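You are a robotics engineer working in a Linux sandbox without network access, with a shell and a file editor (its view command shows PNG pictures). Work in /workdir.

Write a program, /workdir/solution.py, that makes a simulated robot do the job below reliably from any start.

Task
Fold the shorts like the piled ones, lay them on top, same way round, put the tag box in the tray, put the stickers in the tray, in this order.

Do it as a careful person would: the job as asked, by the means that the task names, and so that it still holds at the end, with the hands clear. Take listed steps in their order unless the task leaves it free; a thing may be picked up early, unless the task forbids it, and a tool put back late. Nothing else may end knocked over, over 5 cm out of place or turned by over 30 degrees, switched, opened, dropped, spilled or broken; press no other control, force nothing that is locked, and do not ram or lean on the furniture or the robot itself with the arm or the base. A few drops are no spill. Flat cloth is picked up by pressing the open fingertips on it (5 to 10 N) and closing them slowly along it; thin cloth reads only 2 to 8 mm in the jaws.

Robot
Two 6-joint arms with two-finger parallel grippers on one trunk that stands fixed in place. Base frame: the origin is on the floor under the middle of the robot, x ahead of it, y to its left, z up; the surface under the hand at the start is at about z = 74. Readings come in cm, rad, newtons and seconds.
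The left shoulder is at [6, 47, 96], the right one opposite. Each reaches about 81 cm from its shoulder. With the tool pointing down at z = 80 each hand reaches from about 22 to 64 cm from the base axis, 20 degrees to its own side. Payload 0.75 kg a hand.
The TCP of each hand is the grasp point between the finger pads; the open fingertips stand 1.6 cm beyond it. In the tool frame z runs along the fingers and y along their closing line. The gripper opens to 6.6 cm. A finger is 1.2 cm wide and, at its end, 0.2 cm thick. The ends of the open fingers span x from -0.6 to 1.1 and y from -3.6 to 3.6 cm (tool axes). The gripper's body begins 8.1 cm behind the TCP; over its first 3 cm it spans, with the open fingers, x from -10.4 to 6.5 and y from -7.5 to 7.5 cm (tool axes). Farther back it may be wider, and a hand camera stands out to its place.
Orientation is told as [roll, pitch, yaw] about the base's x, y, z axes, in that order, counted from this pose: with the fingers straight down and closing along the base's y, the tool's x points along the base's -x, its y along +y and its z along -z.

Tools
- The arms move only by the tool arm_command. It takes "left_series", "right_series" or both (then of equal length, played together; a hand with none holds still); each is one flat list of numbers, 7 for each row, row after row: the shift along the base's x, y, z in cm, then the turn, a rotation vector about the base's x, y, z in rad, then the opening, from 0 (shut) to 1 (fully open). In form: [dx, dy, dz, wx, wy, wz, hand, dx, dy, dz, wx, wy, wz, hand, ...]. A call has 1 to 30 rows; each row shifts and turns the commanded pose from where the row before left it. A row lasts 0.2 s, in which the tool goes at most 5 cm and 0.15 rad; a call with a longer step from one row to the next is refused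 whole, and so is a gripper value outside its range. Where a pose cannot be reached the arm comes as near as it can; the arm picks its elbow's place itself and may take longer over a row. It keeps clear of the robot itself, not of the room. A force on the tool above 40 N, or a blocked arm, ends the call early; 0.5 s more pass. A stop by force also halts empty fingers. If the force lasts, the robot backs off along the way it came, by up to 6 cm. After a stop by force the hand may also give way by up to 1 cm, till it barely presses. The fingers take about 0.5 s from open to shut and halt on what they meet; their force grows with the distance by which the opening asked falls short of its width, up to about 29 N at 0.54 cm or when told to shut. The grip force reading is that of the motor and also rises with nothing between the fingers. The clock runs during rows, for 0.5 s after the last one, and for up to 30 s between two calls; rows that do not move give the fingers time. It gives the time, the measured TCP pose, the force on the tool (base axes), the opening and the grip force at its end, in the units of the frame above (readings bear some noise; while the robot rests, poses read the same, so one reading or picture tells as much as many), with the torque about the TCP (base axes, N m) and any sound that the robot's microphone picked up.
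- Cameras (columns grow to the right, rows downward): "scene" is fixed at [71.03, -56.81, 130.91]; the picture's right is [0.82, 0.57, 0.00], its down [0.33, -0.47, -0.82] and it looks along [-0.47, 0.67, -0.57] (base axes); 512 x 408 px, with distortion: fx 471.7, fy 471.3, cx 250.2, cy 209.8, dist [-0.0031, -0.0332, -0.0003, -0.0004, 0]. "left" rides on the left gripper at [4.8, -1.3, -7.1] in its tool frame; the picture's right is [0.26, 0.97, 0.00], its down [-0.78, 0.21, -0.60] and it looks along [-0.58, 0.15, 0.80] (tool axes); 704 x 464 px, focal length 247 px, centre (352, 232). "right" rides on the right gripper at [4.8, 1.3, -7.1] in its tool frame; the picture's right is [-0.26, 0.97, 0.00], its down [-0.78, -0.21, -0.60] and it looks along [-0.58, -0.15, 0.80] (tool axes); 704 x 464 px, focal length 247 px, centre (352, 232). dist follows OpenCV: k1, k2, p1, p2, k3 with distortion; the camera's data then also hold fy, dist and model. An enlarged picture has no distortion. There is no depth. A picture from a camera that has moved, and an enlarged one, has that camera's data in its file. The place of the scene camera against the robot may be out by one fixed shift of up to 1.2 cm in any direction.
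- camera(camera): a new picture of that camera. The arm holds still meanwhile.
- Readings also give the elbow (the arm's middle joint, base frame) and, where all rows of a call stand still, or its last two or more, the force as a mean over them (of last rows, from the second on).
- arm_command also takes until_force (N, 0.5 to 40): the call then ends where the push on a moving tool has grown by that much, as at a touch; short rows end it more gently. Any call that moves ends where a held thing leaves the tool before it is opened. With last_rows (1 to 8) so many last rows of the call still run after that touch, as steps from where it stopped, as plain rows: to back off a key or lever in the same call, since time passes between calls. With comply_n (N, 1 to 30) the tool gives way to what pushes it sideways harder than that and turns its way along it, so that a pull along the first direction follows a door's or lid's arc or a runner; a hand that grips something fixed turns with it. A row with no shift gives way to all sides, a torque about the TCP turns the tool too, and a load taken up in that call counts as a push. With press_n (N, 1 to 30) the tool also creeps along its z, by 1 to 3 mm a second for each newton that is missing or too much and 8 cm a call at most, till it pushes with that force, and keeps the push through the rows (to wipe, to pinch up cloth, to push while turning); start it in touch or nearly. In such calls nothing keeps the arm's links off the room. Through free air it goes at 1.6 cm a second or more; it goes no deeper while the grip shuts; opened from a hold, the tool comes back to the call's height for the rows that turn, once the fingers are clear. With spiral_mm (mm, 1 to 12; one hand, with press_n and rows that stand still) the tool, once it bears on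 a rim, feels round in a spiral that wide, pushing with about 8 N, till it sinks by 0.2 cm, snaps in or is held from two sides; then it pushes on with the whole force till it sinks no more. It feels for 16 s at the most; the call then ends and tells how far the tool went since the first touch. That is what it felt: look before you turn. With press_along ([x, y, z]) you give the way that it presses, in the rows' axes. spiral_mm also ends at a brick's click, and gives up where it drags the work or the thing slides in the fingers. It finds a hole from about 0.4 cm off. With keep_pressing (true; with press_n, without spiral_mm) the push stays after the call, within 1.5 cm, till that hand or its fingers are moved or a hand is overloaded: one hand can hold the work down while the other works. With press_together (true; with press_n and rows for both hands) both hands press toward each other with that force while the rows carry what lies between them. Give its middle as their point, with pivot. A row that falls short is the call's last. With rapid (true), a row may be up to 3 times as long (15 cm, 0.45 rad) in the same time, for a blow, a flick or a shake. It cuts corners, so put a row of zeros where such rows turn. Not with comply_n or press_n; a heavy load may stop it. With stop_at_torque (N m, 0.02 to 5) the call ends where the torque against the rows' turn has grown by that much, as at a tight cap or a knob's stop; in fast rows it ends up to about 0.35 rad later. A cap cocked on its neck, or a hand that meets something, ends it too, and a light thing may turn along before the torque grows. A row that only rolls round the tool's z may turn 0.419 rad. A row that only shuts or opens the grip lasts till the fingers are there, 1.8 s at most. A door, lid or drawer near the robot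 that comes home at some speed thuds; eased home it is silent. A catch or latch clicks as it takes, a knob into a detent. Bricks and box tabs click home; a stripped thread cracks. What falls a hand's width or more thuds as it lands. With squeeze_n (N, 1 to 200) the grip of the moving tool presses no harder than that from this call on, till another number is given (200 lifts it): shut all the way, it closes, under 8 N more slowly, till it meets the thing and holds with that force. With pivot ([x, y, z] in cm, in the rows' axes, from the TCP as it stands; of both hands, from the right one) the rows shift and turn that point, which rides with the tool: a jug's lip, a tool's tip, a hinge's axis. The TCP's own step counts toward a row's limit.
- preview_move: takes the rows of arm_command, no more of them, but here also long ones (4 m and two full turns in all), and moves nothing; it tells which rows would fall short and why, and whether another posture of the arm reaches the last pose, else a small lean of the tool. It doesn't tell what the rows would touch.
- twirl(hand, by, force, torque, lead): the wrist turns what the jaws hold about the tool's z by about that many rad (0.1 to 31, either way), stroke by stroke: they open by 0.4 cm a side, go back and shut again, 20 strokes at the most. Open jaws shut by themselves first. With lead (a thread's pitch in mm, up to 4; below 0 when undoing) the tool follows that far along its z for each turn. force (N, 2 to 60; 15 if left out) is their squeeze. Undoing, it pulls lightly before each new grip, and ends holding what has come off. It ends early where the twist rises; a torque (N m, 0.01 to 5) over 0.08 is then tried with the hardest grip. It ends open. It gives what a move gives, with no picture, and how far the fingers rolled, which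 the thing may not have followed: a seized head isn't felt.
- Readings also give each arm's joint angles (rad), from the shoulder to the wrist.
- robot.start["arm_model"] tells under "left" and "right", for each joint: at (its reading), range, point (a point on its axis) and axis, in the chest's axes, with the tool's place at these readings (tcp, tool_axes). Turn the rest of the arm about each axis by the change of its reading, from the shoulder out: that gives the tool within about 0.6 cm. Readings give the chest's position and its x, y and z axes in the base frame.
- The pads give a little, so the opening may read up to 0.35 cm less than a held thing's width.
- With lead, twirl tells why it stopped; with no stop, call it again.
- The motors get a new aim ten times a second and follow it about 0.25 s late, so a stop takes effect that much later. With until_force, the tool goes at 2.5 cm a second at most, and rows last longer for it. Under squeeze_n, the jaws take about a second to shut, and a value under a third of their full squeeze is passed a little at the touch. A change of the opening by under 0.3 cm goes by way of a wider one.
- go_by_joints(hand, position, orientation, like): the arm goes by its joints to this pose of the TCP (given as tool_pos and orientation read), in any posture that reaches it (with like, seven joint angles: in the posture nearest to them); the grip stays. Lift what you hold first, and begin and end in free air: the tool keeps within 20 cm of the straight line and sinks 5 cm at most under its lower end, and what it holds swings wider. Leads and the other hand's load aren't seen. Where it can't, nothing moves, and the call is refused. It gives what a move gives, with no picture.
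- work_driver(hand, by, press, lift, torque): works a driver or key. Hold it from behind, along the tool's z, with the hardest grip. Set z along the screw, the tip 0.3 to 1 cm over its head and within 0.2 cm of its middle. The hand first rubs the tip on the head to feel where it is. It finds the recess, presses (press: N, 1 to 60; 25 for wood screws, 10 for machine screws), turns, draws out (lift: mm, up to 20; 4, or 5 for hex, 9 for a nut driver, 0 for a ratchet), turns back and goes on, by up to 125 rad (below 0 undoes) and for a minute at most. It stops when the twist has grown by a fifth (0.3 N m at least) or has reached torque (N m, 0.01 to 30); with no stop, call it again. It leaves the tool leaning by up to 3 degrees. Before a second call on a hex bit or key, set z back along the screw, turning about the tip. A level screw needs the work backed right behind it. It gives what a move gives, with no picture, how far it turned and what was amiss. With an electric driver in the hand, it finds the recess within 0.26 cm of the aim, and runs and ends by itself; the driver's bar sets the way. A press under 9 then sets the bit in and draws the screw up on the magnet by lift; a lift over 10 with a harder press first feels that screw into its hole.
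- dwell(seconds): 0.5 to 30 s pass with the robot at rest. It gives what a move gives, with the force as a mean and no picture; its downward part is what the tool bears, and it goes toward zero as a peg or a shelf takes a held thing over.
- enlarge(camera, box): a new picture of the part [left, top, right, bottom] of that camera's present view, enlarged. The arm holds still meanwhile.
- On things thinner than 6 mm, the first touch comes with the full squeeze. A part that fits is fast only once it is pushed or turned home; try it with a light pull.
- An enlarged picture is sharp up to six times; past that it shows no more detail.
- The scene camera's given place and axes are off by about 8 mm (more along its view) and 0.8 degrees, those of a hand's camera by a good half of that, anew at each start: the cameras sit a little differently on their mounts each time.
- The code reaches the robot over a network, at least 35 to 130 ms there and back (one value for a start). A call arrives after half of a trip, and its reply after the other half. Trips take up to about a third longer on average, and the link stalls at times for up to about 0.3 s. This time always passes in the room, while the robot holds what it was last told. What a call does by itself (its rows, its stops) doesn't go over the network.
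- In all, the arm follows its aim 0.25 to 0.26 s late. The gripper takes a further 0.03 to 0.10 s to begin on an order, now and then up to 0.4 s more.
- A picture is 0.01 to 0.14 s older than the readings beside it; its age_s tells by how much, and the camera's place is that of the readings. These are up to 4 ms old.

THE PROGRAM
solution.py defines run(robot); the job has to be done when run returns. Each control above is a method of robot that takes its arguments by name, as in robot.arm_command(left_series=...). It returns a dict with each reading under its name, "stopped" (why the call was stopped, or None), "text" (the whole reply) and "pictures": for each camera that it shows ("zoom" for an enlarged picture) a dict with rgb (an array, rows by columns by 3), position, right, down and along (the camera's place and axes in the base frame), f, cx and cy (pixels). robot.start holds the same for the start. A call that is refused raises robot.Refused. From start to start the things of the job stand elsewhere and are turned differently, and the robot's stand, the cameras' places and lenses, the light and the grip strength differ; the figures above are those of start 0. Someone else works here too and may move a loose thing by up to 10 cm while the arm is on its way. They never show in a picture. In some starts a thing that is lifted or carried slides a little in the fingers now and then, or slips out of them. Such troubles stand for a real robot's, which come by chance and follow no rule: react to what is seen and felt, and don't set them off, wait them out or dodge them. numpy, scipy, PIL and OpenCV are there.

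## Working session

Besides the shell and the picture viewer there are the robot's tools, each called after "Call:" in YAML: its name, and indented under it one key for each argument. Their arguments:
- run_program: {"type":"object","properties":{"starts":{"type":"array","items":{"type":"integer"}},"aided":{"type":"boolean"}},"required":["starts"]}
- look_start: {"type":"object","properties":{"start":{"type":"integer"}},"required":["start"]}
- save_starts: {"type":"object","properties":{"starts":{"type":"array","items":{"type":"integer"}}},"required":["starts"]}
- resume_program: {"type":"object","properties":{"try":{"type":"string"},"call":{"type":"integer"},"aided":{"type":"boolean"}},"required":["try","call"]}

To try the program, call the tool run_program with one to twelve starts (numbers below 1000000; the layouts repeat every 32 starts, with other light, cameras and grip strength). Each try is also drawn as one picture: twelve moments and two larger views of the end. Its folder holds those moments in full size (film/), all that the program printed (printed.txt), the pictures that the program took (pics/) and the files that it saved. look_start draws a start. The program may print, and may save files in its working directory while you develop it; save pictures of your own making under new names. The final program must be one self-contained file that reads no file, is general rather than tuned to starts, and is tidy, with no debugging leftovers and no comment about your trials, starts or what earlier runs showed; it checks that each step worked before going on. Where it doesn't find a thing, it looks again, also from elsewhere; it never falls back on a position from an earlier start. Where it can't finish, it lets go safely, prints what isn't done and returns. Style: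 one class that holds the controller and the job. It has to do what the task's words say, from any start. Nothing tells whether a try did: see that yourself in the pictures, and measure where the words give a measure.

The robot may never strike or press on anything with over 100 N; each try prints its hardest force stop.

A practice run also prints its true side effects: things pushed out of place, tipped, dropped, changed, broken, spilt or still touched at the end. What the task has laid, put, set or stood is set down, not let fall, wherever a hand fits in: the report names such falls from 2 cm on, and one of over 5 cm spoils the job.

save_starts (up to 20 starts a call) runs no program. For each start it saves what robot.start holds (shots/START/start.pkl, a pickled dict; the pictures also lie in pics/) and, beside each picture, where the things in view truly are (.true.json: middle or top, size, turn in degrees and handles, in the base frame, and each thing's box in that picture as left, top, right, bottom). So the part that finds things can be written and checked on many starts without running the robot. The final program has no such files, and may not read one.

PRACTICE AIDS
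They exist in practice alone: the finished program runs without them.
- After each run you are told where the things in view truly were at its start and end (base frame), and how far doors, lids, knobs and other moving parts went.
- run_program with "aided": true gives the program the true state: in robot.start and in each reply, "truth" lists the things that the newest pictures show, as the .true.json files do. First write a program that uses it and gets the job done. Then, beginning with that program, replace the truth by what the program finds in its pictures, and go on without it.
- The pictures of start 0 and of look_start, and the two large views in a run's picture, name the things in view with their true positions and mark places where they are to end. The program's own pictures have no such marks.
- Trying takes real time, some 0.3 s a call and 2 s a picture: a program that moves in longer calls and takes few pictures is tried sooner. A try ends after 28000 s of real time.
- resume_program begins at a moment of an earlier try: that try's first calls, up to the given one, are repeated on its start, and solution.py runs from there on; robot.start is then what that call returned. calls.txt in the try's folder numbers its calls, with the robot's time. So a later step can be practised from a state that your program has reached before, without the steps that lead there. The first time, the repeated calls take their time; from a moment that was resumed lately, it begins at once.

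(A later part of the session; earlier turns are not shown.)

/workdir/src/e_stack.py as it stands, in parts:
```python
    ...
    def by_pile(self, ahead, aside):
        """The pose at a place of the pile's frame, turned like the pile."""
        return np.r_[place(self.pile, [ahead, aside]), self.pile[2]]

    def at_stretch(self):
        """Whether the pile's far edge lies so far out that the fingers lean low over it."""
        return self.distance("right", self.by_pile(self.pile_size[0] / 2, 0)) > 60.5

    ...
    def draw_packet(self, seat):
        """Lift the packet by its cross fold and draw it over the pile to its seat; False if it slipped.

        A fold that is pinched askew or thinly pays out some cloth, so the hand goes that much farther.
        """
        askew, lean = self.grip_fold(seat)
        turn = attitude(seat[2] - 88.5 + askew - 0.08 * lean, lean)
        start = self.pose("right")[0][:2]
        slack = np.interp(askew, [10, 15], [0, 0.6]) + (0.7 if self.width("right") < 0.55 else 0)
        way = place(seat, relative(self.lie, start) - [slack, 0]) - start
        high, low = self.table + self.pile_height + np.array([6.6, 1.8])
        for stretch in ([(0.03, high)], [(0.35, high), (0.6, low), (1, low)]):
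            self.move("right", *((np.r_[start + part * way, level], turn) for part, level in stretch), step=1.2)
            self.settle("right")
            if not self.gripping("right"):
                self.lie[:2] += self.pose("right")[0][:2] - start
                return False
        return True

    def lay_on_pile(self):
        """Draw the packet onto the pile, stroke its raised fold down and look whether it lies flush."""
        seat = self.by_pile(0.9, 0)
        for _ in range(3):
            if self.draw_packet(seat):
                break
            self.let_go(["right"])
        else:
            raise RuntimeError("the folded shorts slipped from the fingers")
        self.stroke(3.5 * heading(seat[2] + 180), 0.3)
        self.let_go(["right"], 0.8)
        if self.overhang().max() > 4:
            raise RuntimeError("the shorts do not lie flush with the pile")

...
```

View /workdir/view/t.png

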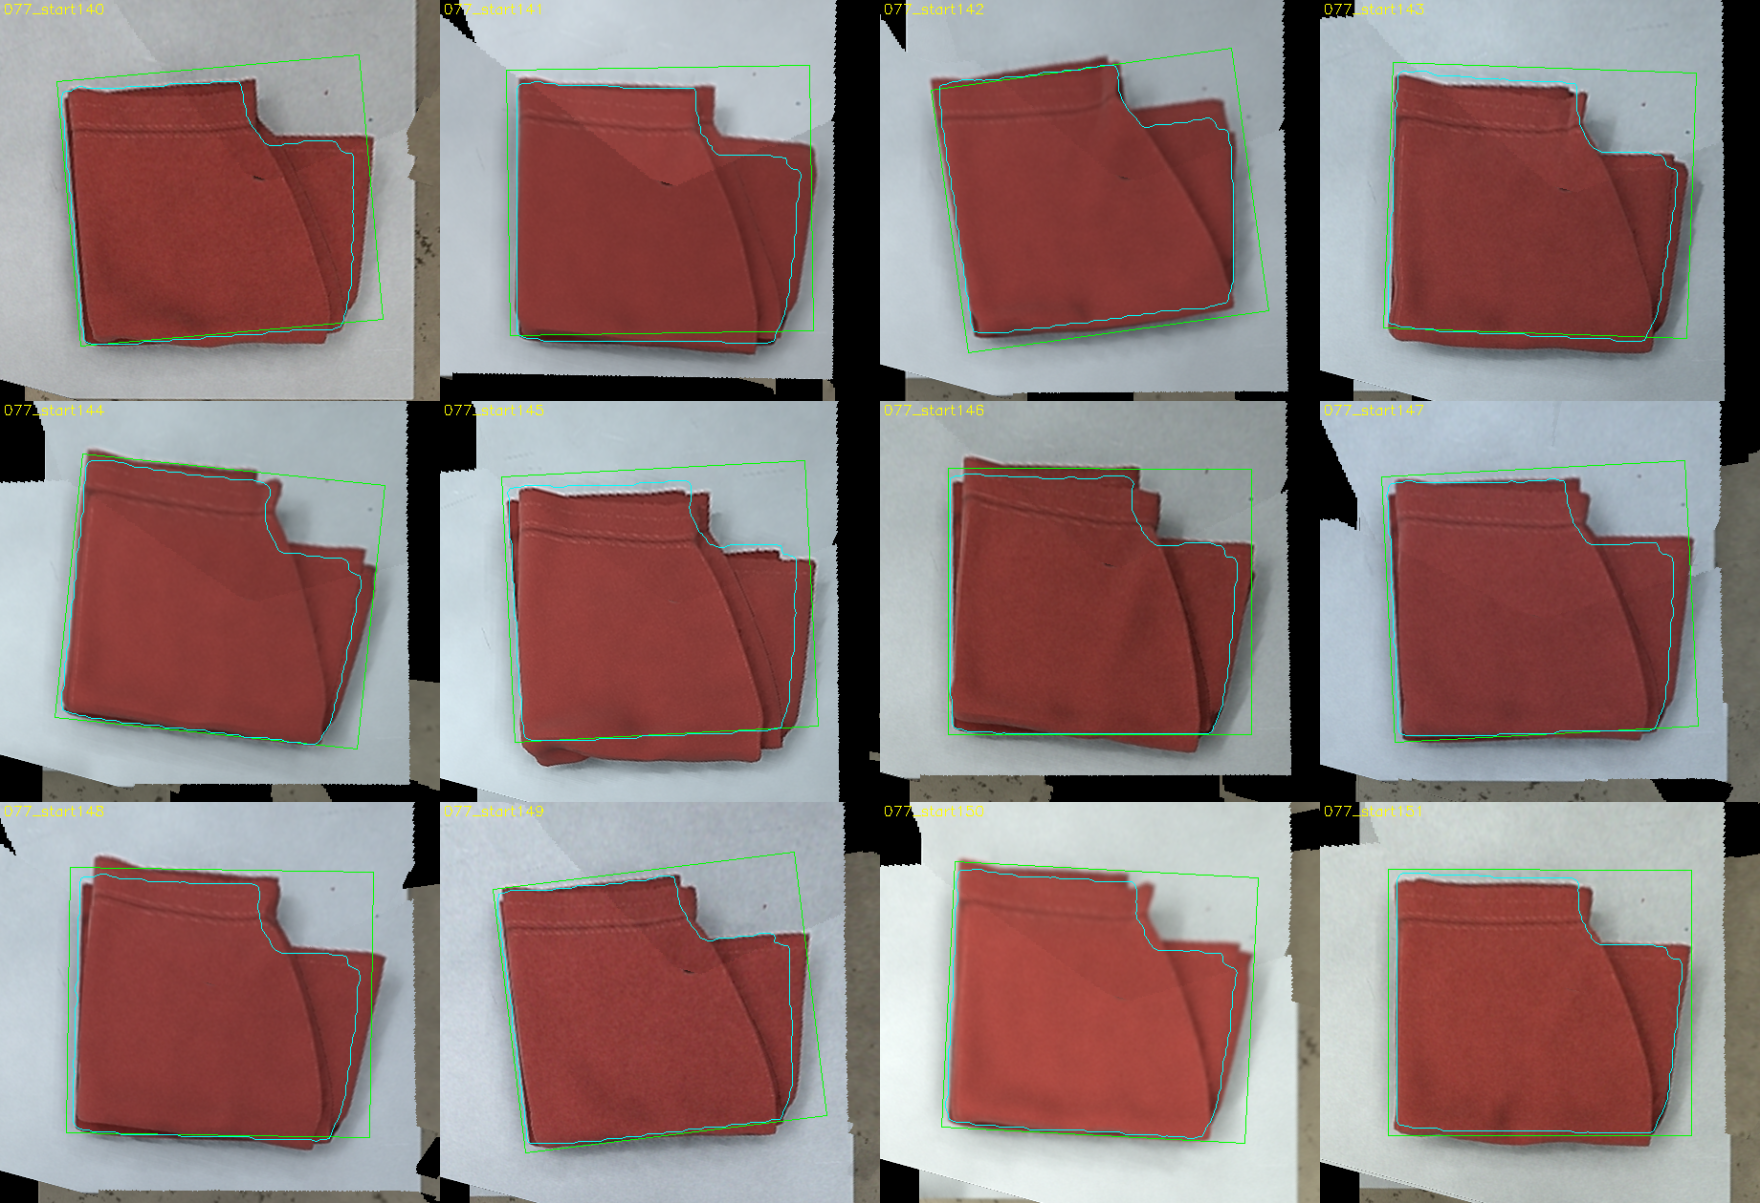

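```bash
cd /workdir && python3 - <<'E'
p='src/e_stack.py';s=open(p).read()
s=s.replace('seat = self.by_pile(0.9, 0)','seat = self.by_pile(1.5 if self.at_stretch() else 1.15, 0)')
s=s.replace('np.interp(askew, [10, 15], [0, 0.6])','np.interp(askew, [10, 15], [0, 1.2])')
open(p,'w').write(s)
E
cat src/*.py > solution.py; awk 'length>120' solution.py; python3 -m py_compile solution.py && cp solution.py final_078.py; diff final_077.py solution.py
```

```text
870c870
<         slack = np.interp(askew, [10, 15], [0, 0.6]) + (0.7 if self.width("right") < 0.55 else 0)
---
>         slack = np.interp(askew, [10, 15], [0, 1.2]) + (0.7 if self.width("right") < 0.55 else 0)
883c883
<         seat = self.by_pile(0.9, 0)
---
>         seat = self.by_pile(1.5 if self.at_stretch() else 1.15, 0)
```

Call:
run_program:
  starts: [152,153,154,155,156,157,158,159,160,161,162,163]

```text
start 152: the program ran to its end; ended at 514 s after 353 calls; force stops 0; side effects: none; picture: runs/078_start152/film.png
truly, at the start (base frame, cm): red shorts middle [48.8, -33.0, 74.3], its own corners (two of the hem, then the upper outer ends) [[25.0, -1.3, 74.6], [25.0, -64.7, 74.6], [73.0, -52.8, 74.7], [72.9, -13.5, 75.1]], the middle of its top edge [73.0, -33.0, 74.2], 100% lying open; tag box middle [40.0, 27.9, 75.4], turned -122.0 degrees; order tray top [48.0, 11.0, 74.4], turned -90.0 degrees; stickers middle [34.1, 1.9, 75.3], turned -88.0 degrees; tray middle [48.0, 11.0, 76.0], turned -90.0 degrees
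truly, at the end (base frame, cm): red shorts middle [40.0, -80.8, 78.1], its own corners (two of the hem, then the upper outer ends) [[46.0, -97.7, 77.3], [48.5, -98.5, 76.7], [55.0, -86.2, 77.6], [52.7, -87.2, 79.0]], the middle of its top edge [54.9, -68.3, 79.4], 31% lying open; tag box middle [48.0, 8.4, 75.8], turned 179.0 degrees; order tray top [48.0, 11.0, 74.4], turned -90.0 degrees; stickers middle [47.8, 14.8, 75.7], turned -177.0 degrees

start 153: the program ran to its end; ended at 495 s after 350 calls; force stops 0; side effects: none; picture: runs/078_start153/film.png
truly, at the start (base frame, cm): red shorts middle [53.8, -28.0, 74.3], its own corners (two of the hem, then the upper outer ends) [[30.0, 3.7, 74.6], [30.0, -59.7, 74.6], [78.0, -47.8, 74.7], [77.9, -8.5, 75.1]], the middle of its top edge [78.0, -28.0, 74.2], 100% lying open; tag box middle [38.6, 24.1, 75.4], turned 49.0 degrees; order tray top [53.0, 16.0, 74.4], turned -90.0 degrees; stickers middle [38.6, 11.6, 75.3], turned -79.0 degrees; tray middle [53.0, 16.0, 76.0], turned -90.0 degrees
truly, at the end (base frame, cm): red shorts middle [48.6, -75.3, 78.2], its own corners (two of the hem, then the upper outer ends) [[54.2, -86.9, 77.8], [57.9, -92.5, 76.7], [65.0, -81.8, 77.2], [61.0, -81.1, 79.4]], the middle of its top edge [63.9, -63.2, 79.2], 32% lying open; tag box middle [52.8, 13.3, 75.8], turned 0.0 degrees; order tray top [53.0, 16.0, 74.4], turned -90.0 degrees; stickers middle [52.8, 19.7, 75.7], turned -169.0 degrees

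start 154: the program ran to its end; ended at 554 s after 368 calls; force stops 0; side effects: none; picture: runs/078_start154/film.png
truly, at the start (base frame, cm): red shorts middle [48.8, -38.0, 74.3], its own corners (two of the hem, then the upper outer ends) [[25.0, -6.3, 74.6], [25.0, -69.7, 74.6], [73.0, -57.8, 74.7], [72.9, -18.5, 75.1]], the middle of its top edge [73.0, -38.0, 74.2], 100% lying open; tag box middle [34.4, 12.5, 75.4], turned 113.0 degrees; order tray top [48.0, 6.0, 74.4], turned -90.0 degrees; stickers middle [32.5, 2.0, 75.3], turned 33.0 degrees; tray middle [48.0, 6.0, 76.0], turned -90.0 degrees
truly, at the end (base frame, cm): red shorts middle [41.7, -86.5, 78.1], its own corners (two of the hem, then the upper outer ends) [[47.9, -103.5, 77.3], [49.6, -103.5, 77.3], [56.7, -92.4, 77.6], [54.5, -93.0, 79.5]], the middle of its top edge [56.5, -74.3, 79.2], 31% lying open; tag box middle [47.7, 3.3, 75.8], turned -180.0 degrees; order tray top [48.0, 6.0, 74.4], turned -90.0 degrees; stickers middle [47.8, 9.8, 75.7], turned -58.0 degrees

start 155: the program ran to its end; ended at 505 s after 341 calls; force stops 0; side effects: none; picture: runs/078_start155/film.png
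truly, at the start (base frame, cm): red shorts middle [53.8, -23.0, 74.3], its own corners (two of the hem, then the upper outer ends) [[30.0, 8.7, 74.6], [30.0, -54.7, 74.6], [78.0, -42.8, 74.7], [77.9, -3.5, 75.1]], the middle of its top edge [78.0, -23.0, 74.2], 100% lying open; tag box middle [36.9, 28.3, 75.4], turned -2.0 degrees; order tray top [53.0, 21.0, 74.4], turned -90.0 degrees; stickers middle [33.1, 15.6, 75.3], turned 167.0 degrees; tray middle [53.0, 21.0, 76.0], turned -90.0 degrees
truly, at the end (base frame, cm): red shorts middle [43.1, -71.9, 78.1], its own corners (two of the hem, then the upper outer ends) [[49.3, -88.1, 78.0], [50.6, -88.5, 79.0], [59.0, -76.8, 77.6], [57.0, -78.6, 78.8]], the middle of its top edge [58.4, -59.3, 79.5], 31% lying open; tag box middle [52.8, 18.1, 75.8], turned 0.0 degrees; order tray top [53.0, 21.0, 74.4], turned -90.0 degrees; stickers middle [52.5, 24.6, 75.7], turned 79.0 degrees

start 156: the program ran to its end; ended at 488 s after 346 calls; force stops 1, the hardest at 40 N; side effects: none; picture: runs/078_start156/film.png
truly, at the start (base frame, cm): red shorts middle [43.8, -18.0, 74.3], its own corners (two of the hem, then the upper outer ends) [[20.0, 13.7, 74.6], [20.0, -49.7, 74.6], [68.0, -37.8, 74.7], [67.9, 1.5, 75.0]], the middle of its top edge [68.0, -18.0, 74.2], 100% lying open; tag box middle [23.8, 18.0, 75.4], turned -86.0 degrees; order tray top [43.0, 26.0, 74.4], turned -90.0 degrees; stickers middle [27.6, 40.4, 75.3], turned 147.0 degrees; tray middle [43.0, 26.0, 76.0], turned -90.0 degrees
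truly, at the end (base frame, cm): red shorts middle [36.0, -64.6, 78.1], its own corners (two of the hem, then the upper outer ends) [[43.2, -79.8, 77.9], [44.1, -81.8, 77.5], [51.2, -70.5, 77.6], [49.5, -70.0, 79.2]], the middle of its top edge [50.7, -51.2, 78.4], 31% lying open; tag box middle [42.7, 23.3, 75.8], turned -1.0 degrees; order tray top [43.0, 26.0, 74.4], turned -90.0 degrees; stickers middle [42.7, 29.9, 75.7], turned 57.0 degrees; tray middle [43.0, 26.0, 76.0], turned -90.0 degrees; folded red shorts middle [37.4, -66.5, 76.4], turned -90.0 degrees; folded red shorts middle [36.7, -67.8, 74.8], turned -93.0 degrees

start 157: the program ran to its end; ended at 590 s after 386 calls; force stops 0; side effects: none; picture: runs/078_start157/film.png
truly, at the start (base frame, cm): red shorts middle [53.8, -28.0, 74.3], its own corners (two of the hem, then the upper outer ends) [[30.0, 3.7, 74.6], [30.0, -59.7, 74.6], [78.0, -47.8, 74.7], [77.9, -8.5, 75.1]], the middle of its top edge [78.0, -28.0, 74.2], 100% lying open; tag box middle [41.4, 32.0, 75.4], turned 22.0 degrees; order tray top [53.0, 16.0, 74.4], turned -90.0 degrees; stickers middle [38.7, 13.0, 75.3], turned 10.0 degrees; tray middle [53.0, 16.0, 76.0], turned -90.0 degrees
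truly, at the end (base frame, cm): red shorts middle [46.3, -74.5, 78.1], its own corners (two of the hem, then the upper outer ends) [[51.9, -91.1, 77.5], [53.9, -92.1, 77.5], [61.7, -81.0, 77.6], [60.7, -79.7, 79.6]], the middle of its top edge [61.6, -61.3, 77.9], 31% lying open; tag box middle [53.3, 13.0, 75.8], turned 2.0 degrees; order tray top [53.0, 16.0, 74.4], turned -90.0 degrees; stickers middle [53.0, 19.7, 75.7], turned -76.0 degrees

start 158: the program ran to its end; ended at 464 s after 322 calls; force stops 1, the hardest at 40 N; side effects: none; picture: runs/078_start158/film.png
truly, at the start (base frame, cm): red shorts middle [48.8, -38.0, 74.3], its own corners (two of the hem, then the upper outer ends) [[25.0, -6.3, 74.6], [25.0, -69.7, 74.6], [73.0, -57.8, 74.7], [72.9, -18.5, 75.1]], the middle of its top edge [73.0, -38.0, 74.2], 100% lying open; tag box middle [41.7, 21.8, 75.4], turned 177.0 degrees; order tray top [48.0, 6.0, 74.4], turned -90.0 degrees; stickers middle [34.7, 0.8, 75.3], turned 110.0 degrees; tray middle [48.0, 6.0, 76.0], turned -90.0 degrees
truly, at the end (base frame, cm): red shorts middle [40.7, -85.5, 78.1], its own corners (two of the hem, then the upper outer ends) [[48.8, -101.8, 77.7], [50.8, -101.6, 79.3], [55.8, -88.7, 77.6], [54.1, -90.7, 78.9]], the middle of its top edge [53.6, -71.6, 79.6], 31% lying open; tag box middle [48.0, 3.7, 75.8], turned 179.0 degrees; order tray top [48.0, 6.0, 74.4], turned -90.0 degrees; stickers middle [48.1, 9.9, 75.7], turned 20.0 degrees

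start 159: the program ran to its end; ended at 470 s after 316 calls; force stops 0; side effects: none; picture: runs/078_start159/film.png
truly, at the start (base frame, cm): red shorts middle [48.8, -28.0, 74.3], its own corners (two of the hem, then the upper outer ends) [[25.0, 3.7, 74.6], [25.0, -59.7, 74.6], [73.0, -47.8, 74.7], [72.9, -8.5, 75.1]], the middle of its top edge [73.0, -28.0, 74.2], 100% lying open; tag box middle [32.7, 23.2, 75.4], turned -11.0 degrees; order tray top [48.0, 16.0, 74.4], turned -90.0 degrees; stickers middle [33.3, 13.8, 75.3], turned -49.0 degrees; tray middle [48.0, 16.0, 76.0], turned -90.0 degrees
truly, at the end (base frame, cm): red shorts middle [40.4, -75.0, 78.1], its own corners (two of the hem, then the upper outer ends) [[48.2, -92.2, 77.2], [48.8, -92.9, 77.5], [55.3, -80.7, 77.7], [53.2, -80.1, 79.2]], the middle of its top edge [54.4, -61.5, 78.7], 30% lying open; tag box middle [47.9, 13.3, 75.8], turned 1.0 degrees; order tray top [48.0, 16.0, 74.4], turned -90.0 degrees; stickers middle [47.7, 19.8, 75.7], turned -136.0 degrees

start 160: the program ran to its end; ended at 471 s after 321 calls; force stops 0; side effects: none; picture: runs/078_start160/film.png
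truly, at the start (base frame, cm): red shorts middle [48.8, -23.0, 74.3], its own corners (two of the hem, then the upper outer ends) [[25.0, 8.7, 74.6], [25.0, -54.7, 74.6], [73.0, -42.8, 74.7], [72.9, -3.5, 75.1]], the middle of its top edge [73.0, -23.0, 74.2], 100% lying open; tag box middle [33.8, 28.2, 75.4], turned 61.0 degrees; order tray top [48.0, 21.0, 74.4], turned -90.0 degrees; stickers middle [29.5, 12.9, 75.3], turned 176.0 degrees; tray middle [48.0, 21.0, 76.0], turned -90.0 degrees
truly, at the end (base frame, cm): red shorts middle [41.2, -70.7, 78.2], its own corners (two of the hem, then the upper outer ends) [[45.2, -87.0, 77.3], [47.4, -89.7, 77.1], [56.0, -78.0, 77.7], [54.0, -77.0, 79.5]], the middle of its top edge [57.3, -58.8, 78.6], 32% lying open; tag box middle [47.7, 18.5, 75.8], turned -3.0 degrees; order tray top [47.8, 21.2, 74.4], turned -90.0 degrees; stickers middle [47.6, 25.3, 75.7], turned 83.0 degrees; tray middle [47.8, 21.2, 76.0], turned -90.0 degrees

start 161: the program ran to its end; ended at 608 s after 412 calls; force stops 0; side effects: none; picture: runs/078_start161/film.png
truly, at the start (base frame, cm): red shorts middle [53.8, -28.0, 74.3], its own corners (two of the hem, then the upper outer ends) [[30.0, 3.7, 74.6], [30.0, -59.7, 74.6], [78.0, -47.8, 74.7], [77.9, -8.5, 75.1]], the middle of its top edge [78.0, -28.0, 74.2], 100% lying open; tag box middle [31.6, 14.6, 75.4], turned 27.0 degrees; order tray top [53.0, 16.0, 74.4], turned -90.0 degrees; stickers middle [40.9, 11.5, 75.3], turned 91.0 degrees; tray middle [53.0, 16.0, 76.0], turned -90.0 degrees
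truly, at the end (base frame, cm): red shorts middle [53.3, -77.5, 77.9], its own corners (two of the hem, then the upper outer ends) [[56.9, -93.4, 77.1], [60.9, -94.8, 74.2], [68.7, -84.2, 74.6], [66.7, -82.6, 78.4]], the middle of its top edge [68.4, -65.0, 75.7], 32% lying open; tag box middle [52.4, 13.4, 75.8], turned 0.0 degrees; order tray top [53.0, 16.0, 74.4], turned -90.0 degrees; stickers middle [52.4, 20.0, 75.7], turned 2.0 degrees

start 162: the program ran to its end; ended at 505 s after 350 calls; force stops 0; side effects: none; picture: runs/078_start162/film.png
truly, at the start (base frame, cm): red shorts middle [53.8, -18.0, 74.3], its own corners (two of the hem, then the upper outer ends) [[30.0, 13.7, 74.6], [30.0, -49.7, 74.6], [78.0, -37.8, 74.7], [77.9, 1.5, 75.1]], the middle of its top edge [78.0, -18.0, 74.2], 100% lying open; tag box middle [37.5, 40.2, 75.4], turned -27.0 degrees; order tray top [53.0, 26.0, 74.4], turned -90.0 degrees; stickers middle [34.8, 24.2, 75.3], turned 170.0 degrees; tray middle [53.0, 26.0, 76.0], turned -90.0 degrees
truly, at the end (base frame, cm): red shorts middle [42.4, -65.0, 78.1], its own corners (two of the hem, then the upper outer ends) [[48.8, -81.5, 77.3], [50.6, -81.0, 78.5], [58.2, -70.1, 77.7], [56.8, -71.0, 78.8]], the middle of its top edge [57.5, -51.8, 79.2], 31% lying open; tag box middle [52.9, 23.4, 75.8], turned 1.0 degrees; order tray top [53.0, 26.0, 74.4], turned -90.0 degrees; stickers middle [52.7, 29.7, 75.7], turned 78.0 degrees; tray middle [53.0, 26.0, 76.0], turned -90.0 degrees; folded red shorts middle [43.9, -67.0, 76.4], turned -90.0 degrees

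start 163: the program ran to its end; ended at 507 s after 337 calls; force stops 0; side effects: none; picture: runs/078_start163/film.png
truly, at the start (base frame, cm): red shorts middle [48.8, -23.0, 74.3], its own corners (two of the hem, then the upper outer ends) [[25.0, 8.7, 74.6], [25.0, -54.7, 74.6], [73.0, -42.8, 74.7], [72.9, -3.5, 75.1]], the middle of its top edge [73.0, -23.0, 74.2], 100% lying open; tag box middle [27.0, 23.7, 75.4], turned -5.0 degrees; order tray top [48.0, 21.0, 74.4], turned -90.0 degrees; stickers middle [26.7, 16.0, 75.3], turned -93.0 degrees; tray middle [48.0, 21.0, 76.0], turned -90.0 degrees
truly, at the end (base frame, cm): red shorts middle [39.8, -71.2, 78.1], its own corners (two of the hem, then the upper outer ends) [[45.2, -88.1, 77.3], [45.4, -89.4, 77.4], [54.5, -78.8, 77.5], [52.4, -78.1, 79.3]], the middle of its top edge [56.2, -59.6, 78.5], 31% lying open; tag box middle [47.8, 18.5, 75.8], turned 0.0 degrees; order tray top [48.0, 21.0, 74.4], turned -90.0 degrees; stickers middle [47.6, 25.0, 75.7], turned 178.0 degrees; tray middle [48.0, 21.0, 76.0], turned -90.0 degrees
```

```bash
cd /workdir && cmp solution.py final_078.py && tail -30 ends.py && cat una.py
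```

```text
'040_start108':"47.6 -95.3 49.5 -96.6 54.6 -84.9 52.6 -85.6 53.0 -66.6",
'040_start109':"43.6 -93.8 45.3 -94.9 52.4 -84.1 50.3 -82.8 52.2 -64.8",
'040_start110':"51.5 -100.4 53.4 -100.4 58.9 -87.1 56.2 -87.8 53.9 -69.7",
'040_start111':"48.3 -101.5 49.1 -102.8 56.0 -91.1 54.1 -91.5 55.6 -72.7",
'040_start113':"55.0 -95.9 56.4 -95.9 61.1 -86.2 58.3 -88.1 59.3 -69.2",
'067_start128':"47.2 -88.0 48.1 -89.1 56.5 -78.2 54.9 -77.1 57.5 -58.6",
'067_start129':"53.4 -94.8 64.5 -96.3 72.5 -84.0 63.5 -89.7 70.1 -71.9",
'067_start130':"48.5 -81.7 49.6 -81.9 57.6 -70.7 55.7 -72.0 57.7 -53.0",
'067_start131':"46.0 -87.2 46.9 -88.0 54.9 -77.0 53.3 -76.4 55.5 -57.6",
'067_start132':"50.1 -86.8 50.6 -89.6 57.7 -78.2 55.9 -77.4 58.6 -59.0",
'067_start133':"49.0 -87.0 49.4 -89.1 55.9 -78.3 53.6 -77.0 56.4 -58.7",
'067_start134':"45.4 -93.0 47.8 -95.7 54.4 -84.4 51.9 -83.1 54.3 -64.8",
'067_start135':"45.6 -86.6 48.5 -88.7 56.4 -75.9 54.4 -75.8 54.0 -56.8",
'067_start136':"42.3 -98.1 43.0 -96.3 47.8 -85.0 45.6 -87.9 47.2 -69.2",
'067_start137':"50.4 -82.0 50.2 -82.4 58.2 -70.1 56.1 -72.7 58.2 -53.2",
'067_start138':"47.8 -98.9 49.5 -98.0 57.0 -85.0 54.8 -87.3 55.0 -67.8",
'067_start139':"41.5 -87.9 45.1 -90.2 52.0 -79.8 50.4 -78.9 53.4 -60.4",
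'077_start140':"47.6 -96.9 48.6 -98.4 54.8 -86.0 52.7 -85.5 52.9 -66.6",
'077_start141':"43.3 -94.6 45.9 -95.7 52.0 -84.6 50.2 -82.4 51.9 -64.8",
'077_start142':"49.2 -101.6 52.5 -100.5 57.1 -88.1 55.2 -89.0 53.7 -70.0",
'077_start143':"47.2 -102.9 47.9 -101.4 55.4 -90.6 54.0 -92.2 55.2 -73.4",
'077_start144':"39.5 -99.1 40.7 -97.2 49.7 -86.3 47.7 -88.6 50.6 -69.6",
'077_start145':"50.3 -94.8 52.7 -99.8 59.8 -88.4 58.0 -86.8 59.3 -68.8",
'077_start146':"42.7 -93.7 45.2 -93.3 53.7 -81.5 50.4 -83.2 53.7 -64.1",
'077_start147':"50.6 -93.4 51.7 -94.1 58.3 -82.3 56.1 -82.6 57.3 -63.1",
'077_start148':"44.9 -87.7 45.9 -88.8 54.7 -77.9 52.8 -77.5 55.8 -58.6",
'077_start149':"49.9 -81.6 50.3 -82.8 57.2 -69.6 55.2 -70.6 54.8 -51.2",
'077_start150':"43.8 -98.2 44.7 -96.6 52.6 -85.2 50.6 -87.6 52.8 -68.6",
'077_start151':"52.3 -83.1 53.5 -83.3 60.4 -70.8 59.6 -72.7 59.8 -53.2",
}
from off import *
import os
from ends import ENDS
np.set_printoptions(precision=1)
PILES=pickle.load(open('piles.pkl','rb'))
def load(name):
    k=int(name.split('start')[1]);j=FoldingJob(Rb(k));V=[];base={h:j.reading(h) for h in HANDS};j.reply=dict(j.reply);n=0
    for f in sorted(glob.glob(f'runs/{name}/pics/*.png')):
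        h=f[:-4].split('_')[-1]
        if h not in HANDS: continue
        v={a:np.array(b) if isinstance(b,list) else b for a,b in json.load(open(f[:-4]+'.json')).items()};v['rgb']=cv2.imread(f)[...,::-1].copy()
        p=j.robot.start['pictures'][h];t,R=base[h];A=lambda q:np.array([q['right'],q['down'],q['along']]).T;D=Rotation.from_matrix(A(v)@A(p).T)
        j.reply.update({h+'_tool_pos':v['position']+D.apply(t-p['position']),h+'_orientation':(D*R).as_euler('xyz'),h+'_gripper_width':6.6*(len(V)<2 or len(V)%2)})
        V.append(dict(j.snap(h,v),file=f))
    for h in HANDS: j.find_mount(h,V[:20])
    j.calibrate(V[:20]);R=[v for v in V[20:] if v['hand']=='right'];j.W=[R[i:i+4] for i in range(0,len(R),4)];j.V=V
    P=PILES[k%32][0];j.true=np.r_[P['centre'][:2],P['yaw']+90];j.pile_height=3.3
    o=j.cloth_near(V[12:14]+j.W[0],2.8,j.true[:2]);j.pile,j.pile_size=j.boxed(o);j.pile_shape=relative(j.pile,o)
    return j
def one(name):
    j=load(name);W=j.W[-1];im,px=ortho(j,[W[i] for i in(2,3,0,1)],j.true,(42,46),4,10,name)
    cv2.polylines(im,[px(place(j.true,np.array([[1,1],[1,-1],[-1,-1],[-1,1]])*[13.9,15.85]))],True,(0,255,0),1)
    cv2.polylines(im,[px(place(j.pile,j.pile_shape))],True,(255,255,0),1)
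    own=relative(j.pile,j.cloth_near(W,4.3,j.pile[:2]));o=[name,'seen overhang far/left/near/right',np.r_[own.max(0),-own.min(0)]-np.tile(j.pile_size/2,2)]
    if name in ENDS:
        E=np.array(ENDS[name].split(),float).reshape(-1,2);c=relative(j.true,E);o+=['true far/left/right',np.r_[c.max(0),-c[:,1].min()]-[13.9,15.85,15.85]]
    print(*o,flush=True);return im
if __name__=='__main__':
    import multiprocessing as mp
    N=[d[5:] for r in sys.argv[1:] for d in sorted(glob.glob(f'runs/{r}*'))]
    tile([one(n) for n in N],'view/t.png',min(len(N),4 if len(N)>10 else 5),440 if len(N)>10 else 380)
```

```bash
cd /workdir && python3 - <<'E'
s=open('ends.py').read().rstrip()
assert s.endswith('}')
s=s[:-1]+'''\'078_start152':"46.0 -97.7 48.5 -98.5 55.0 -86.2 52.7 -87.2 54.9 -68.3",
'078_start153':"54.2 -86.9 57.9 -92.5 65.0 -81.8 61.0 -81.1 63.9 -63.2",
'078_start154':"47.9 -103.5 49.6 -103.5 56.7 -92.4 54.5 -93.0 56.5 -74.3",
'078_start155':"49.3 -88.1 50.6 -88.5 59.0 -76.8 57.0 -78.6 58.4 -59.3",
'078_start156':"43.2 -79.8 44.1 -81.8 51.2 -70.5 49.5 -70.0 50.7 -51.2",
'078_start157':"51.9 -91.1 53.9 -92.1 61.7 -81.0 60.7 -79.7 61.6 -61.3",
'078_start158':"48.8 -101.8 50.8 -101.6 55.8 -88.7 54.1 -90.7 53.6 -71.6",
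'078_start159':"48.2 -92.2 48.8 -92.9 55.3 -80.7 53.2 -80.1 54.4 -61.5",
'078_start160':"45.2 -87.0 47.4 -89.7 56.0 -78.0 54.0 -77.0 57.3 -58.8",
'078_start161':"56.9 -93.4 60.9 -94.8 68.7 -84.2 66.7 -82.6 68.4 -65.0",
'078_start162':"48.8 -81.5 50.6 -81.0 58.2 -70.1 56.8 -71.0 57.5 -51.8",
'078_start163':"45.2 -88.1 45.4 -89.4 54.5 -78.8 52.4 -78.1 56.2 -59.6",
}
'''
open('ends.py','w').write(s)
E
time python3 una.py 078
```

```text
078_start152 seen overhang far/left/near/right [ 0.8 -0.   0.7  0. ] true far/left/right [ 0.6 -1.  -0.4]
078_start153 seen overhang far/left/near/right [0.3 0.2 2.2 0.3] true far/left/right [ 0.5 -2.3 -0.2]
078_start154 seen overhang far/left/near/right [-1.  -0.1  2.3  0.5] true far/left/right [-1.2 -1.3 -0.9]
078_start155 seen overhang far/left/near/right [ 0.6 -0.5  0.7  0.8] true far/left/right [ 0.5 -1.4 -1.1]
078_start156 seen overhang far/left/near/right [-0.2 -0.   0.6  0.7] true far/left/right [-0.3 -0.5 -0.6]
078_start157 seen overhang far/left/near/right [ 0.4 -0.3  0.5  0.8] true far/left/right [ 0.4 -0.7 -0.2]
078_start158 seen overhang far/left/near/right [-0.4  0.7  0.9  0.1] true far/left/right [-0.7 -0.5 -1.4]
078_start159 seen overhang far/left/near/right [-0.3  0.3  0.4  0.7] true far/left/right [-0.4 -0.  -0.2]
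078_start160 seen overhang far/left/near/right [0.4 0.  0.8 1.4] true far/left/right [ 0.  -0.6  0.6]
078_start161 seen overhang far/left/near/right [ 2.3 -0.2  0.8  1.2] true far/left/right [ 2.7 -2.1  0.2]
078_start162 seen overhang far/left/near/right [ 0.4 -0.3  1.1  0. ] true far/left/right [ 0.3 -0.6 -1.3]
078_start163 seen overhang far/left/near/right [ 1.5 -0.3  0.6  1.8] true far/left/right [ 1.1 -2.7  1.2]
real	1m10.936s
user	1m20.989s
sys	0m1.360s
```

View /workdir/view/t.png

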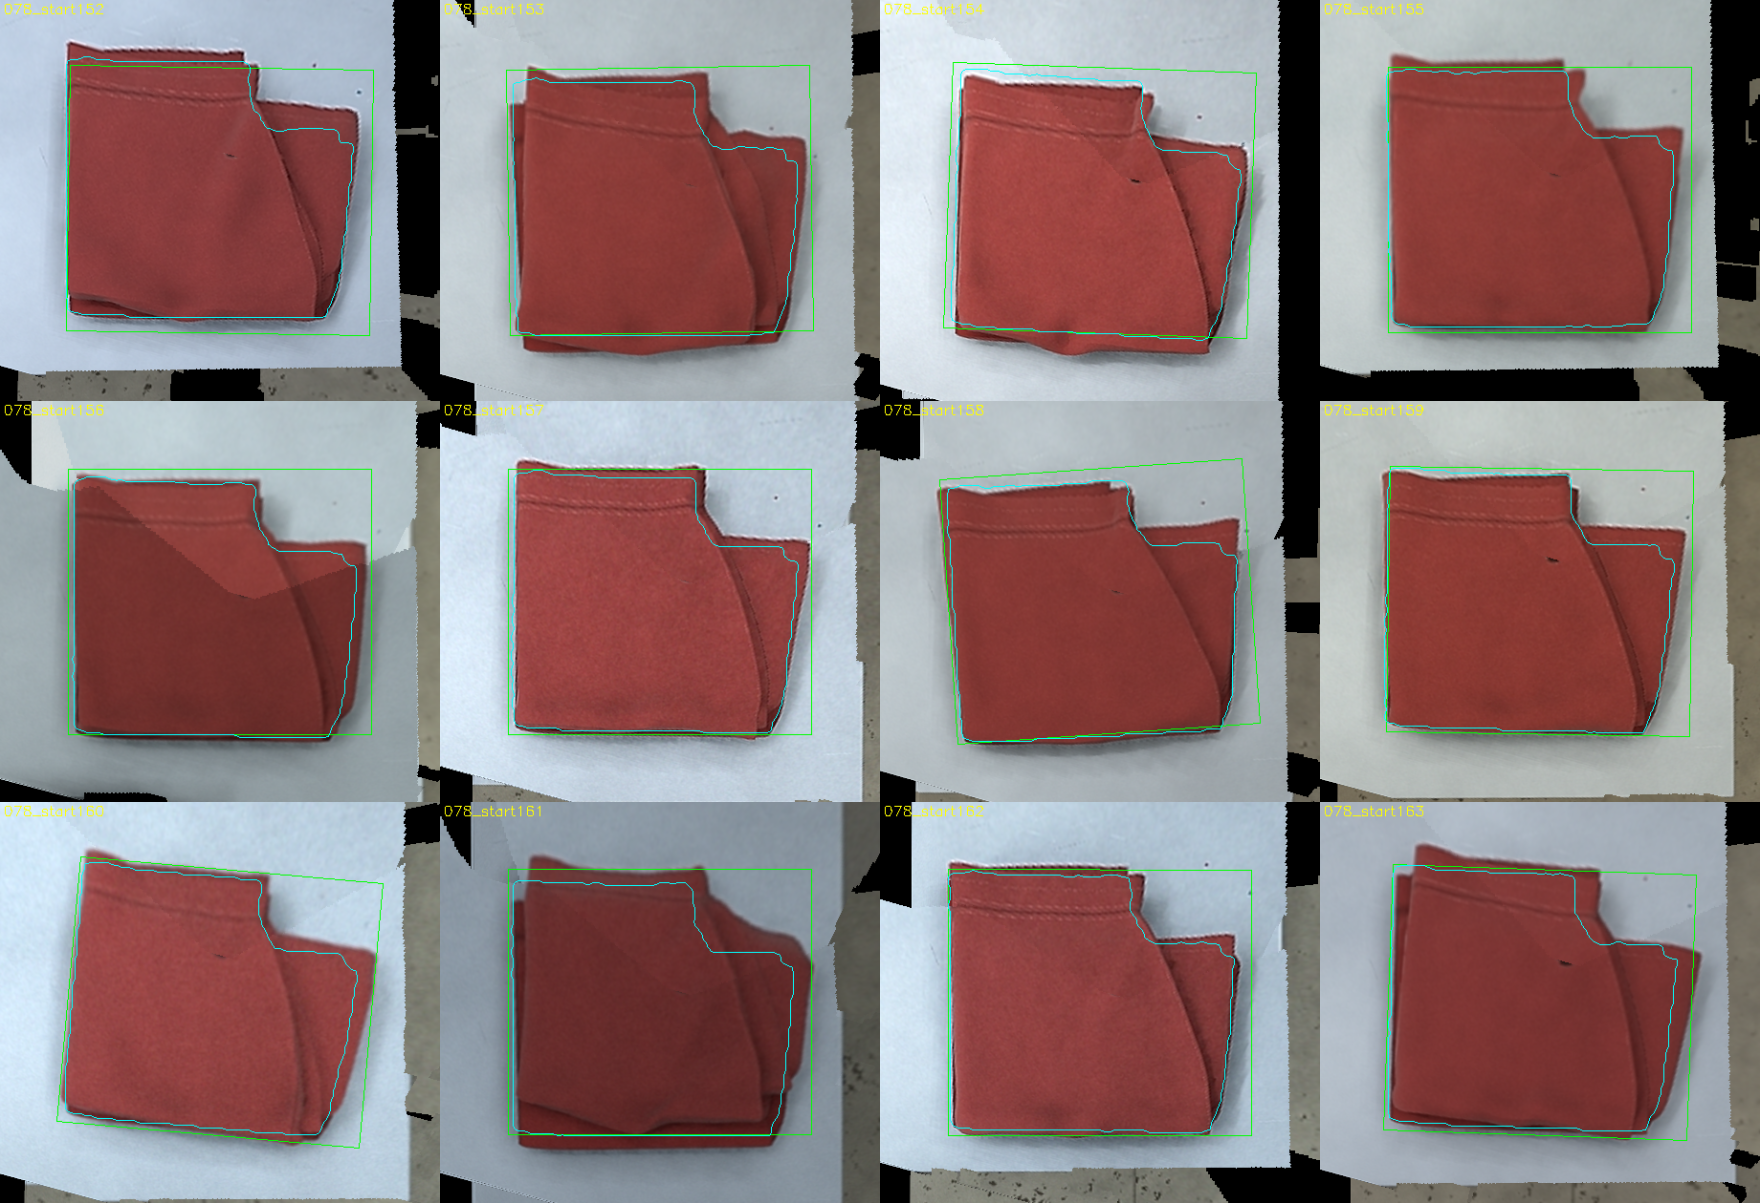

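```bash
cd /workdir && wc -l src/*.py && cat src/e_stack.py
```

```text
  333 src/a_core.py
  163 src/b_vision.py
   73 src/c_survey.py
  225 src/d_fold.py
  105 src/e_stack.py
  187 src/f_tray.py
    4 src/z_end.py
 1090 total
    # ------------------------------------------------------------------ stacking

    def find_pile(self):
        """Look whether the pile still lies where it did."""
        outline = self.cloth_near(self.watch(self.pile[:2]), self.pile_height - 0.5, self.pile[:2])
        apart = (np.abs(relative(self.lie, outline)) > self.pile_size / 2 + 4).any(1)
        pose, misses = self.register(self.pile_shape, outline[apart], self.pile)
        if np.median(np.abs(misses)) > 1:
            raise RuntimeError("the pile was not found again")
        self.pile = pose

    def by_pile(self, ahead, aside):
        """The pose at a place of the pile's frame, turned like the pile."""
        return np.r_[place(self.pile, [ahead, aside]), self.pile[2]]

    def at_stretch(self):
        """Whether the pile's far edge lies so far out that the fingers lean low over it."""
        return self.distance("right", self.by_pile(self.pile_size[0] / 2, 0)) > 60.5

    def lane(self, least_gap):
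        """How far behind the pile's middle the packet leaves room for a finger, as far as there is space."""
        gap = 3.4 if self.at_stretch() else 3
        touching = self.pile_size[0] / 2 - self.packet_shape[:, 0].min()
        space = FARTHEST - place(self.by_pile(touching, 0), self.packet_shape)[:, 0].max()
        return touching + np.clip(space, least_gap, gap)

    def bring_behind_pile(self):
        """Slide the packet round the pile and line it up with the pile's far edge."""
        self.shift_packet(self.by_pile(self.lane(2.2) - 0.4, self.pile_size[1] + 3))
        self.measure_packet()
        self.find_pile()
        ahead = self.lane(2.8)
        if ahead > self.lane(1.6) + 0.3:
            self.shift_packet(self.by_pile(self.lane(1.6), 0))
        for allowed in (7, 9, 12):
            self.shift_packet(self.by_pile(ahead, 0))
            off, turned = relative(self.pile, self.lie[:2]) - [ahead, 0], abs(self.lie[2] - self.pile[2])
            if (np.abs(off) < [allowed / 5, 3]).all() and turned < allowed:
                return
            if turned > 25:
                break
        raise RuntimeError("the folded shorts could not be lined up with the pile")

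    def fold_point(self, seat, inside):
        """The place by the cross fold from which a pull toward the seat runs through the balance point."""
        middle = self.balance_point()
        fold = self.packet_shape[np.abs(self.packet_shape[:, 1] - middle[1]) < 2, 0].min()
        point = np.array([fold + inside, middle[1]])
        for _ in range(3):
            way = point - relative(seat, place(self.lie, point))
            point[1] = middle[1] + (point[0] - middle[0]) * way[1] / way[0]
        on_pile = relative(self.pile, place(self.lie, point))[0] < self.pile_size[0] / 2
        return np.r_[place(self.lie, point), self.table + 1.2 + on_pile * self.pile_height]

    def grip_fold(self, seat):
        """Pinch the cross fold; gives the hand's turn from square to it and its lean.

        Slanting fingers take the fold nearer its limp end.
        """
        inside, opening, bank = (1.45, 0.8, 10) if self.at_stretch() else (1.6, 0.9, 0)
        point, along = self.fold_point(seat, inside), self.lie[2] - 90
        askew = self.level_pose("right", point, along, bank=bank)[0] - along
        point[:2] += np.interp(askew, [0, 18, 30], [0, 1.1, 0.7]) * heading(along)
        yaw, lean = self.level_pose("right", point, along, bank=bank)
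        self.pinch({"right": (point, attitude(yaw, lean, bank))}, opening, 8)
        return yaw - along, lean

    def draw_packet(self, seat):
        """Lift the packet by its cross fold and draw it over the pile to its seat; False if it slipped.

        A fold that is pinched askew or thinly pays out some cloth, so the hand goes that much farther.
        """
        askew, lean = self.grip_fold(seat)
        turn = attitude(seat[2] - 88.5 + askew - 0.08 * lean, lean)
        start = self.pose("right")[0][:2]
        slack = np.interp(askew, [10, 15], [0, 1.2]) + (0.7 if self.width("right") < 0.55 else 0)
        way = place(seat, relative(self.lie, start) - [slack, 0]) - start
        high, low = self.table + self.pile_height + np.array([6.6, 1.8])
        for stretch in ([(0.03, high)], [(0.35, high), (0.6, low), (1, low)]):
            self.move("right", *((np.r_[start + part * way, level], turn) for part, level in stretch), step=1.2)
            self.settle("right")
            if not self.gripping("right"):
                self.lie[:2] += self.pose("right")[0][:2] - start
                return False
        return True

    def lay_on_pile(self):
        """Draw the packet onto the pile, stroke its raised fold down and look whether it lies flush."""
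        seat = self.by_pile(1.5 if self.at_stretch() else 1.15, 0)
        for _ in range(3):
            if self.draw_packet(seat):
                break
            self.let_go(["right"])
        else:
            raise RuntimeError("the folded shorts slipped from the fingers")
        self.stroke(3.5 * heading(seat[2] + 180), 0.3)
        self.let_go(["right"], 0.8)
        if self.overhang().max() > 4:
            raise RuntimeError("the shorts do not lie flush with the pile")

    def overhang(self):
        """How far cloth stands out beyond each of the pile's four sides."""
        own = relative(self.pile, self.cloth_near(self.watch(self.pile[:2]), self.pile_height + 1, self.pile[:2]))
        return np.array([own.max(0), -own.min(0)]) - self.pile_size / 2
```

```bash
cd /workdir && ls runs/078_start156; wc -l runs/078_start15[5-8]/calls.txt; grep -n -i -E "stop|force" runs/078_start156/calls.txt | head -20; grep -n -i -E "stop|force" runs/078_start158/calls.txt | head -20; head -c 1500 runs/078_start156/calls.txt
```

```text
calls.txt
film
film.png
pics
printed.txt
solution.py
  341 runs/078_start155/calls.txt
  346 runs/078_start156/calls.txt
  386 runs/078_start157/calls.txt
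  322 runs/078_start158/calls.txt
 1395 total
1 1.6 s arm_command
2 3.8 s arm_command
3 3.8 s camera
4 5.0 s arm_command
5 5.1 s camera
6 7.4 s arm_command
7 7.4 s camera
8 8.6 s arm_command
9 8.7 s camera
10 10.6 s arm_command
11 10.7 s camera
12 11.9 s arm_command
13 11.9 s camera
14 14.9 s arm_command
15 15.0 s camera
16 16.3 s arm_command
17 16.4 s camera
18 21.4 s arm_command
19 21.4 s camera
20 22.6 s arm_command
21 22.7 s camera
22 25.5 s arm_command
23 25.5 s camera
24 26.7 s arm_command
25 26.8 s camera
26 28.7 s arm_command
27 28.8 s camera
28 30.0 s arm_command
29 30.0 s camera
30 33.2 s arm_command
31 33.3 s camera
32 34.5 s arm_command
33 34.5 s camera
34 36.9 s arm_command
35 37.0 s camera
36 38.1 s arm_command
37 38.2 s camera
38 40.6 s arm_command
39 45.7 s arm_command
40 45.7 s camera
41 47.3 s arm_command
42 47.4 s camera
43 50.2 s arm_command
44 50.2 s camera
45 51.4 s arm_command
46 51.5 s camera
47 54.2 s arm_command
48 54.9 s arm_command
49 57.5 s arm_command
50 59.0 s arm_command
51 60.6 s arm_command
52 62.2 s arm_command
53 63.7 s arm_command
54 65.3 s arm_command
55 66.2 s arm_command
56 68.0 s arm_command
57 71.7 s arm_command
58 74.2 s arm_command
59 75.8 s arm_command
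60 77.3 s arm_command
61 78.1 s arm_command
62 79.0 s arm_command
63 80.6 s arm_command
64 82.8 s arm_command
65 82.8 s camera
66 84.0 s arm_command
67 84.1 s camera
68 86.8 s arm_command
69 86.9 s camera
70 88.1 s arm_command
71 88.1 s camera
72 91.6 s arm_command
73 92.3 s arm_command
74 94.9 s arm_command
75 96.5 s arm_comman
```

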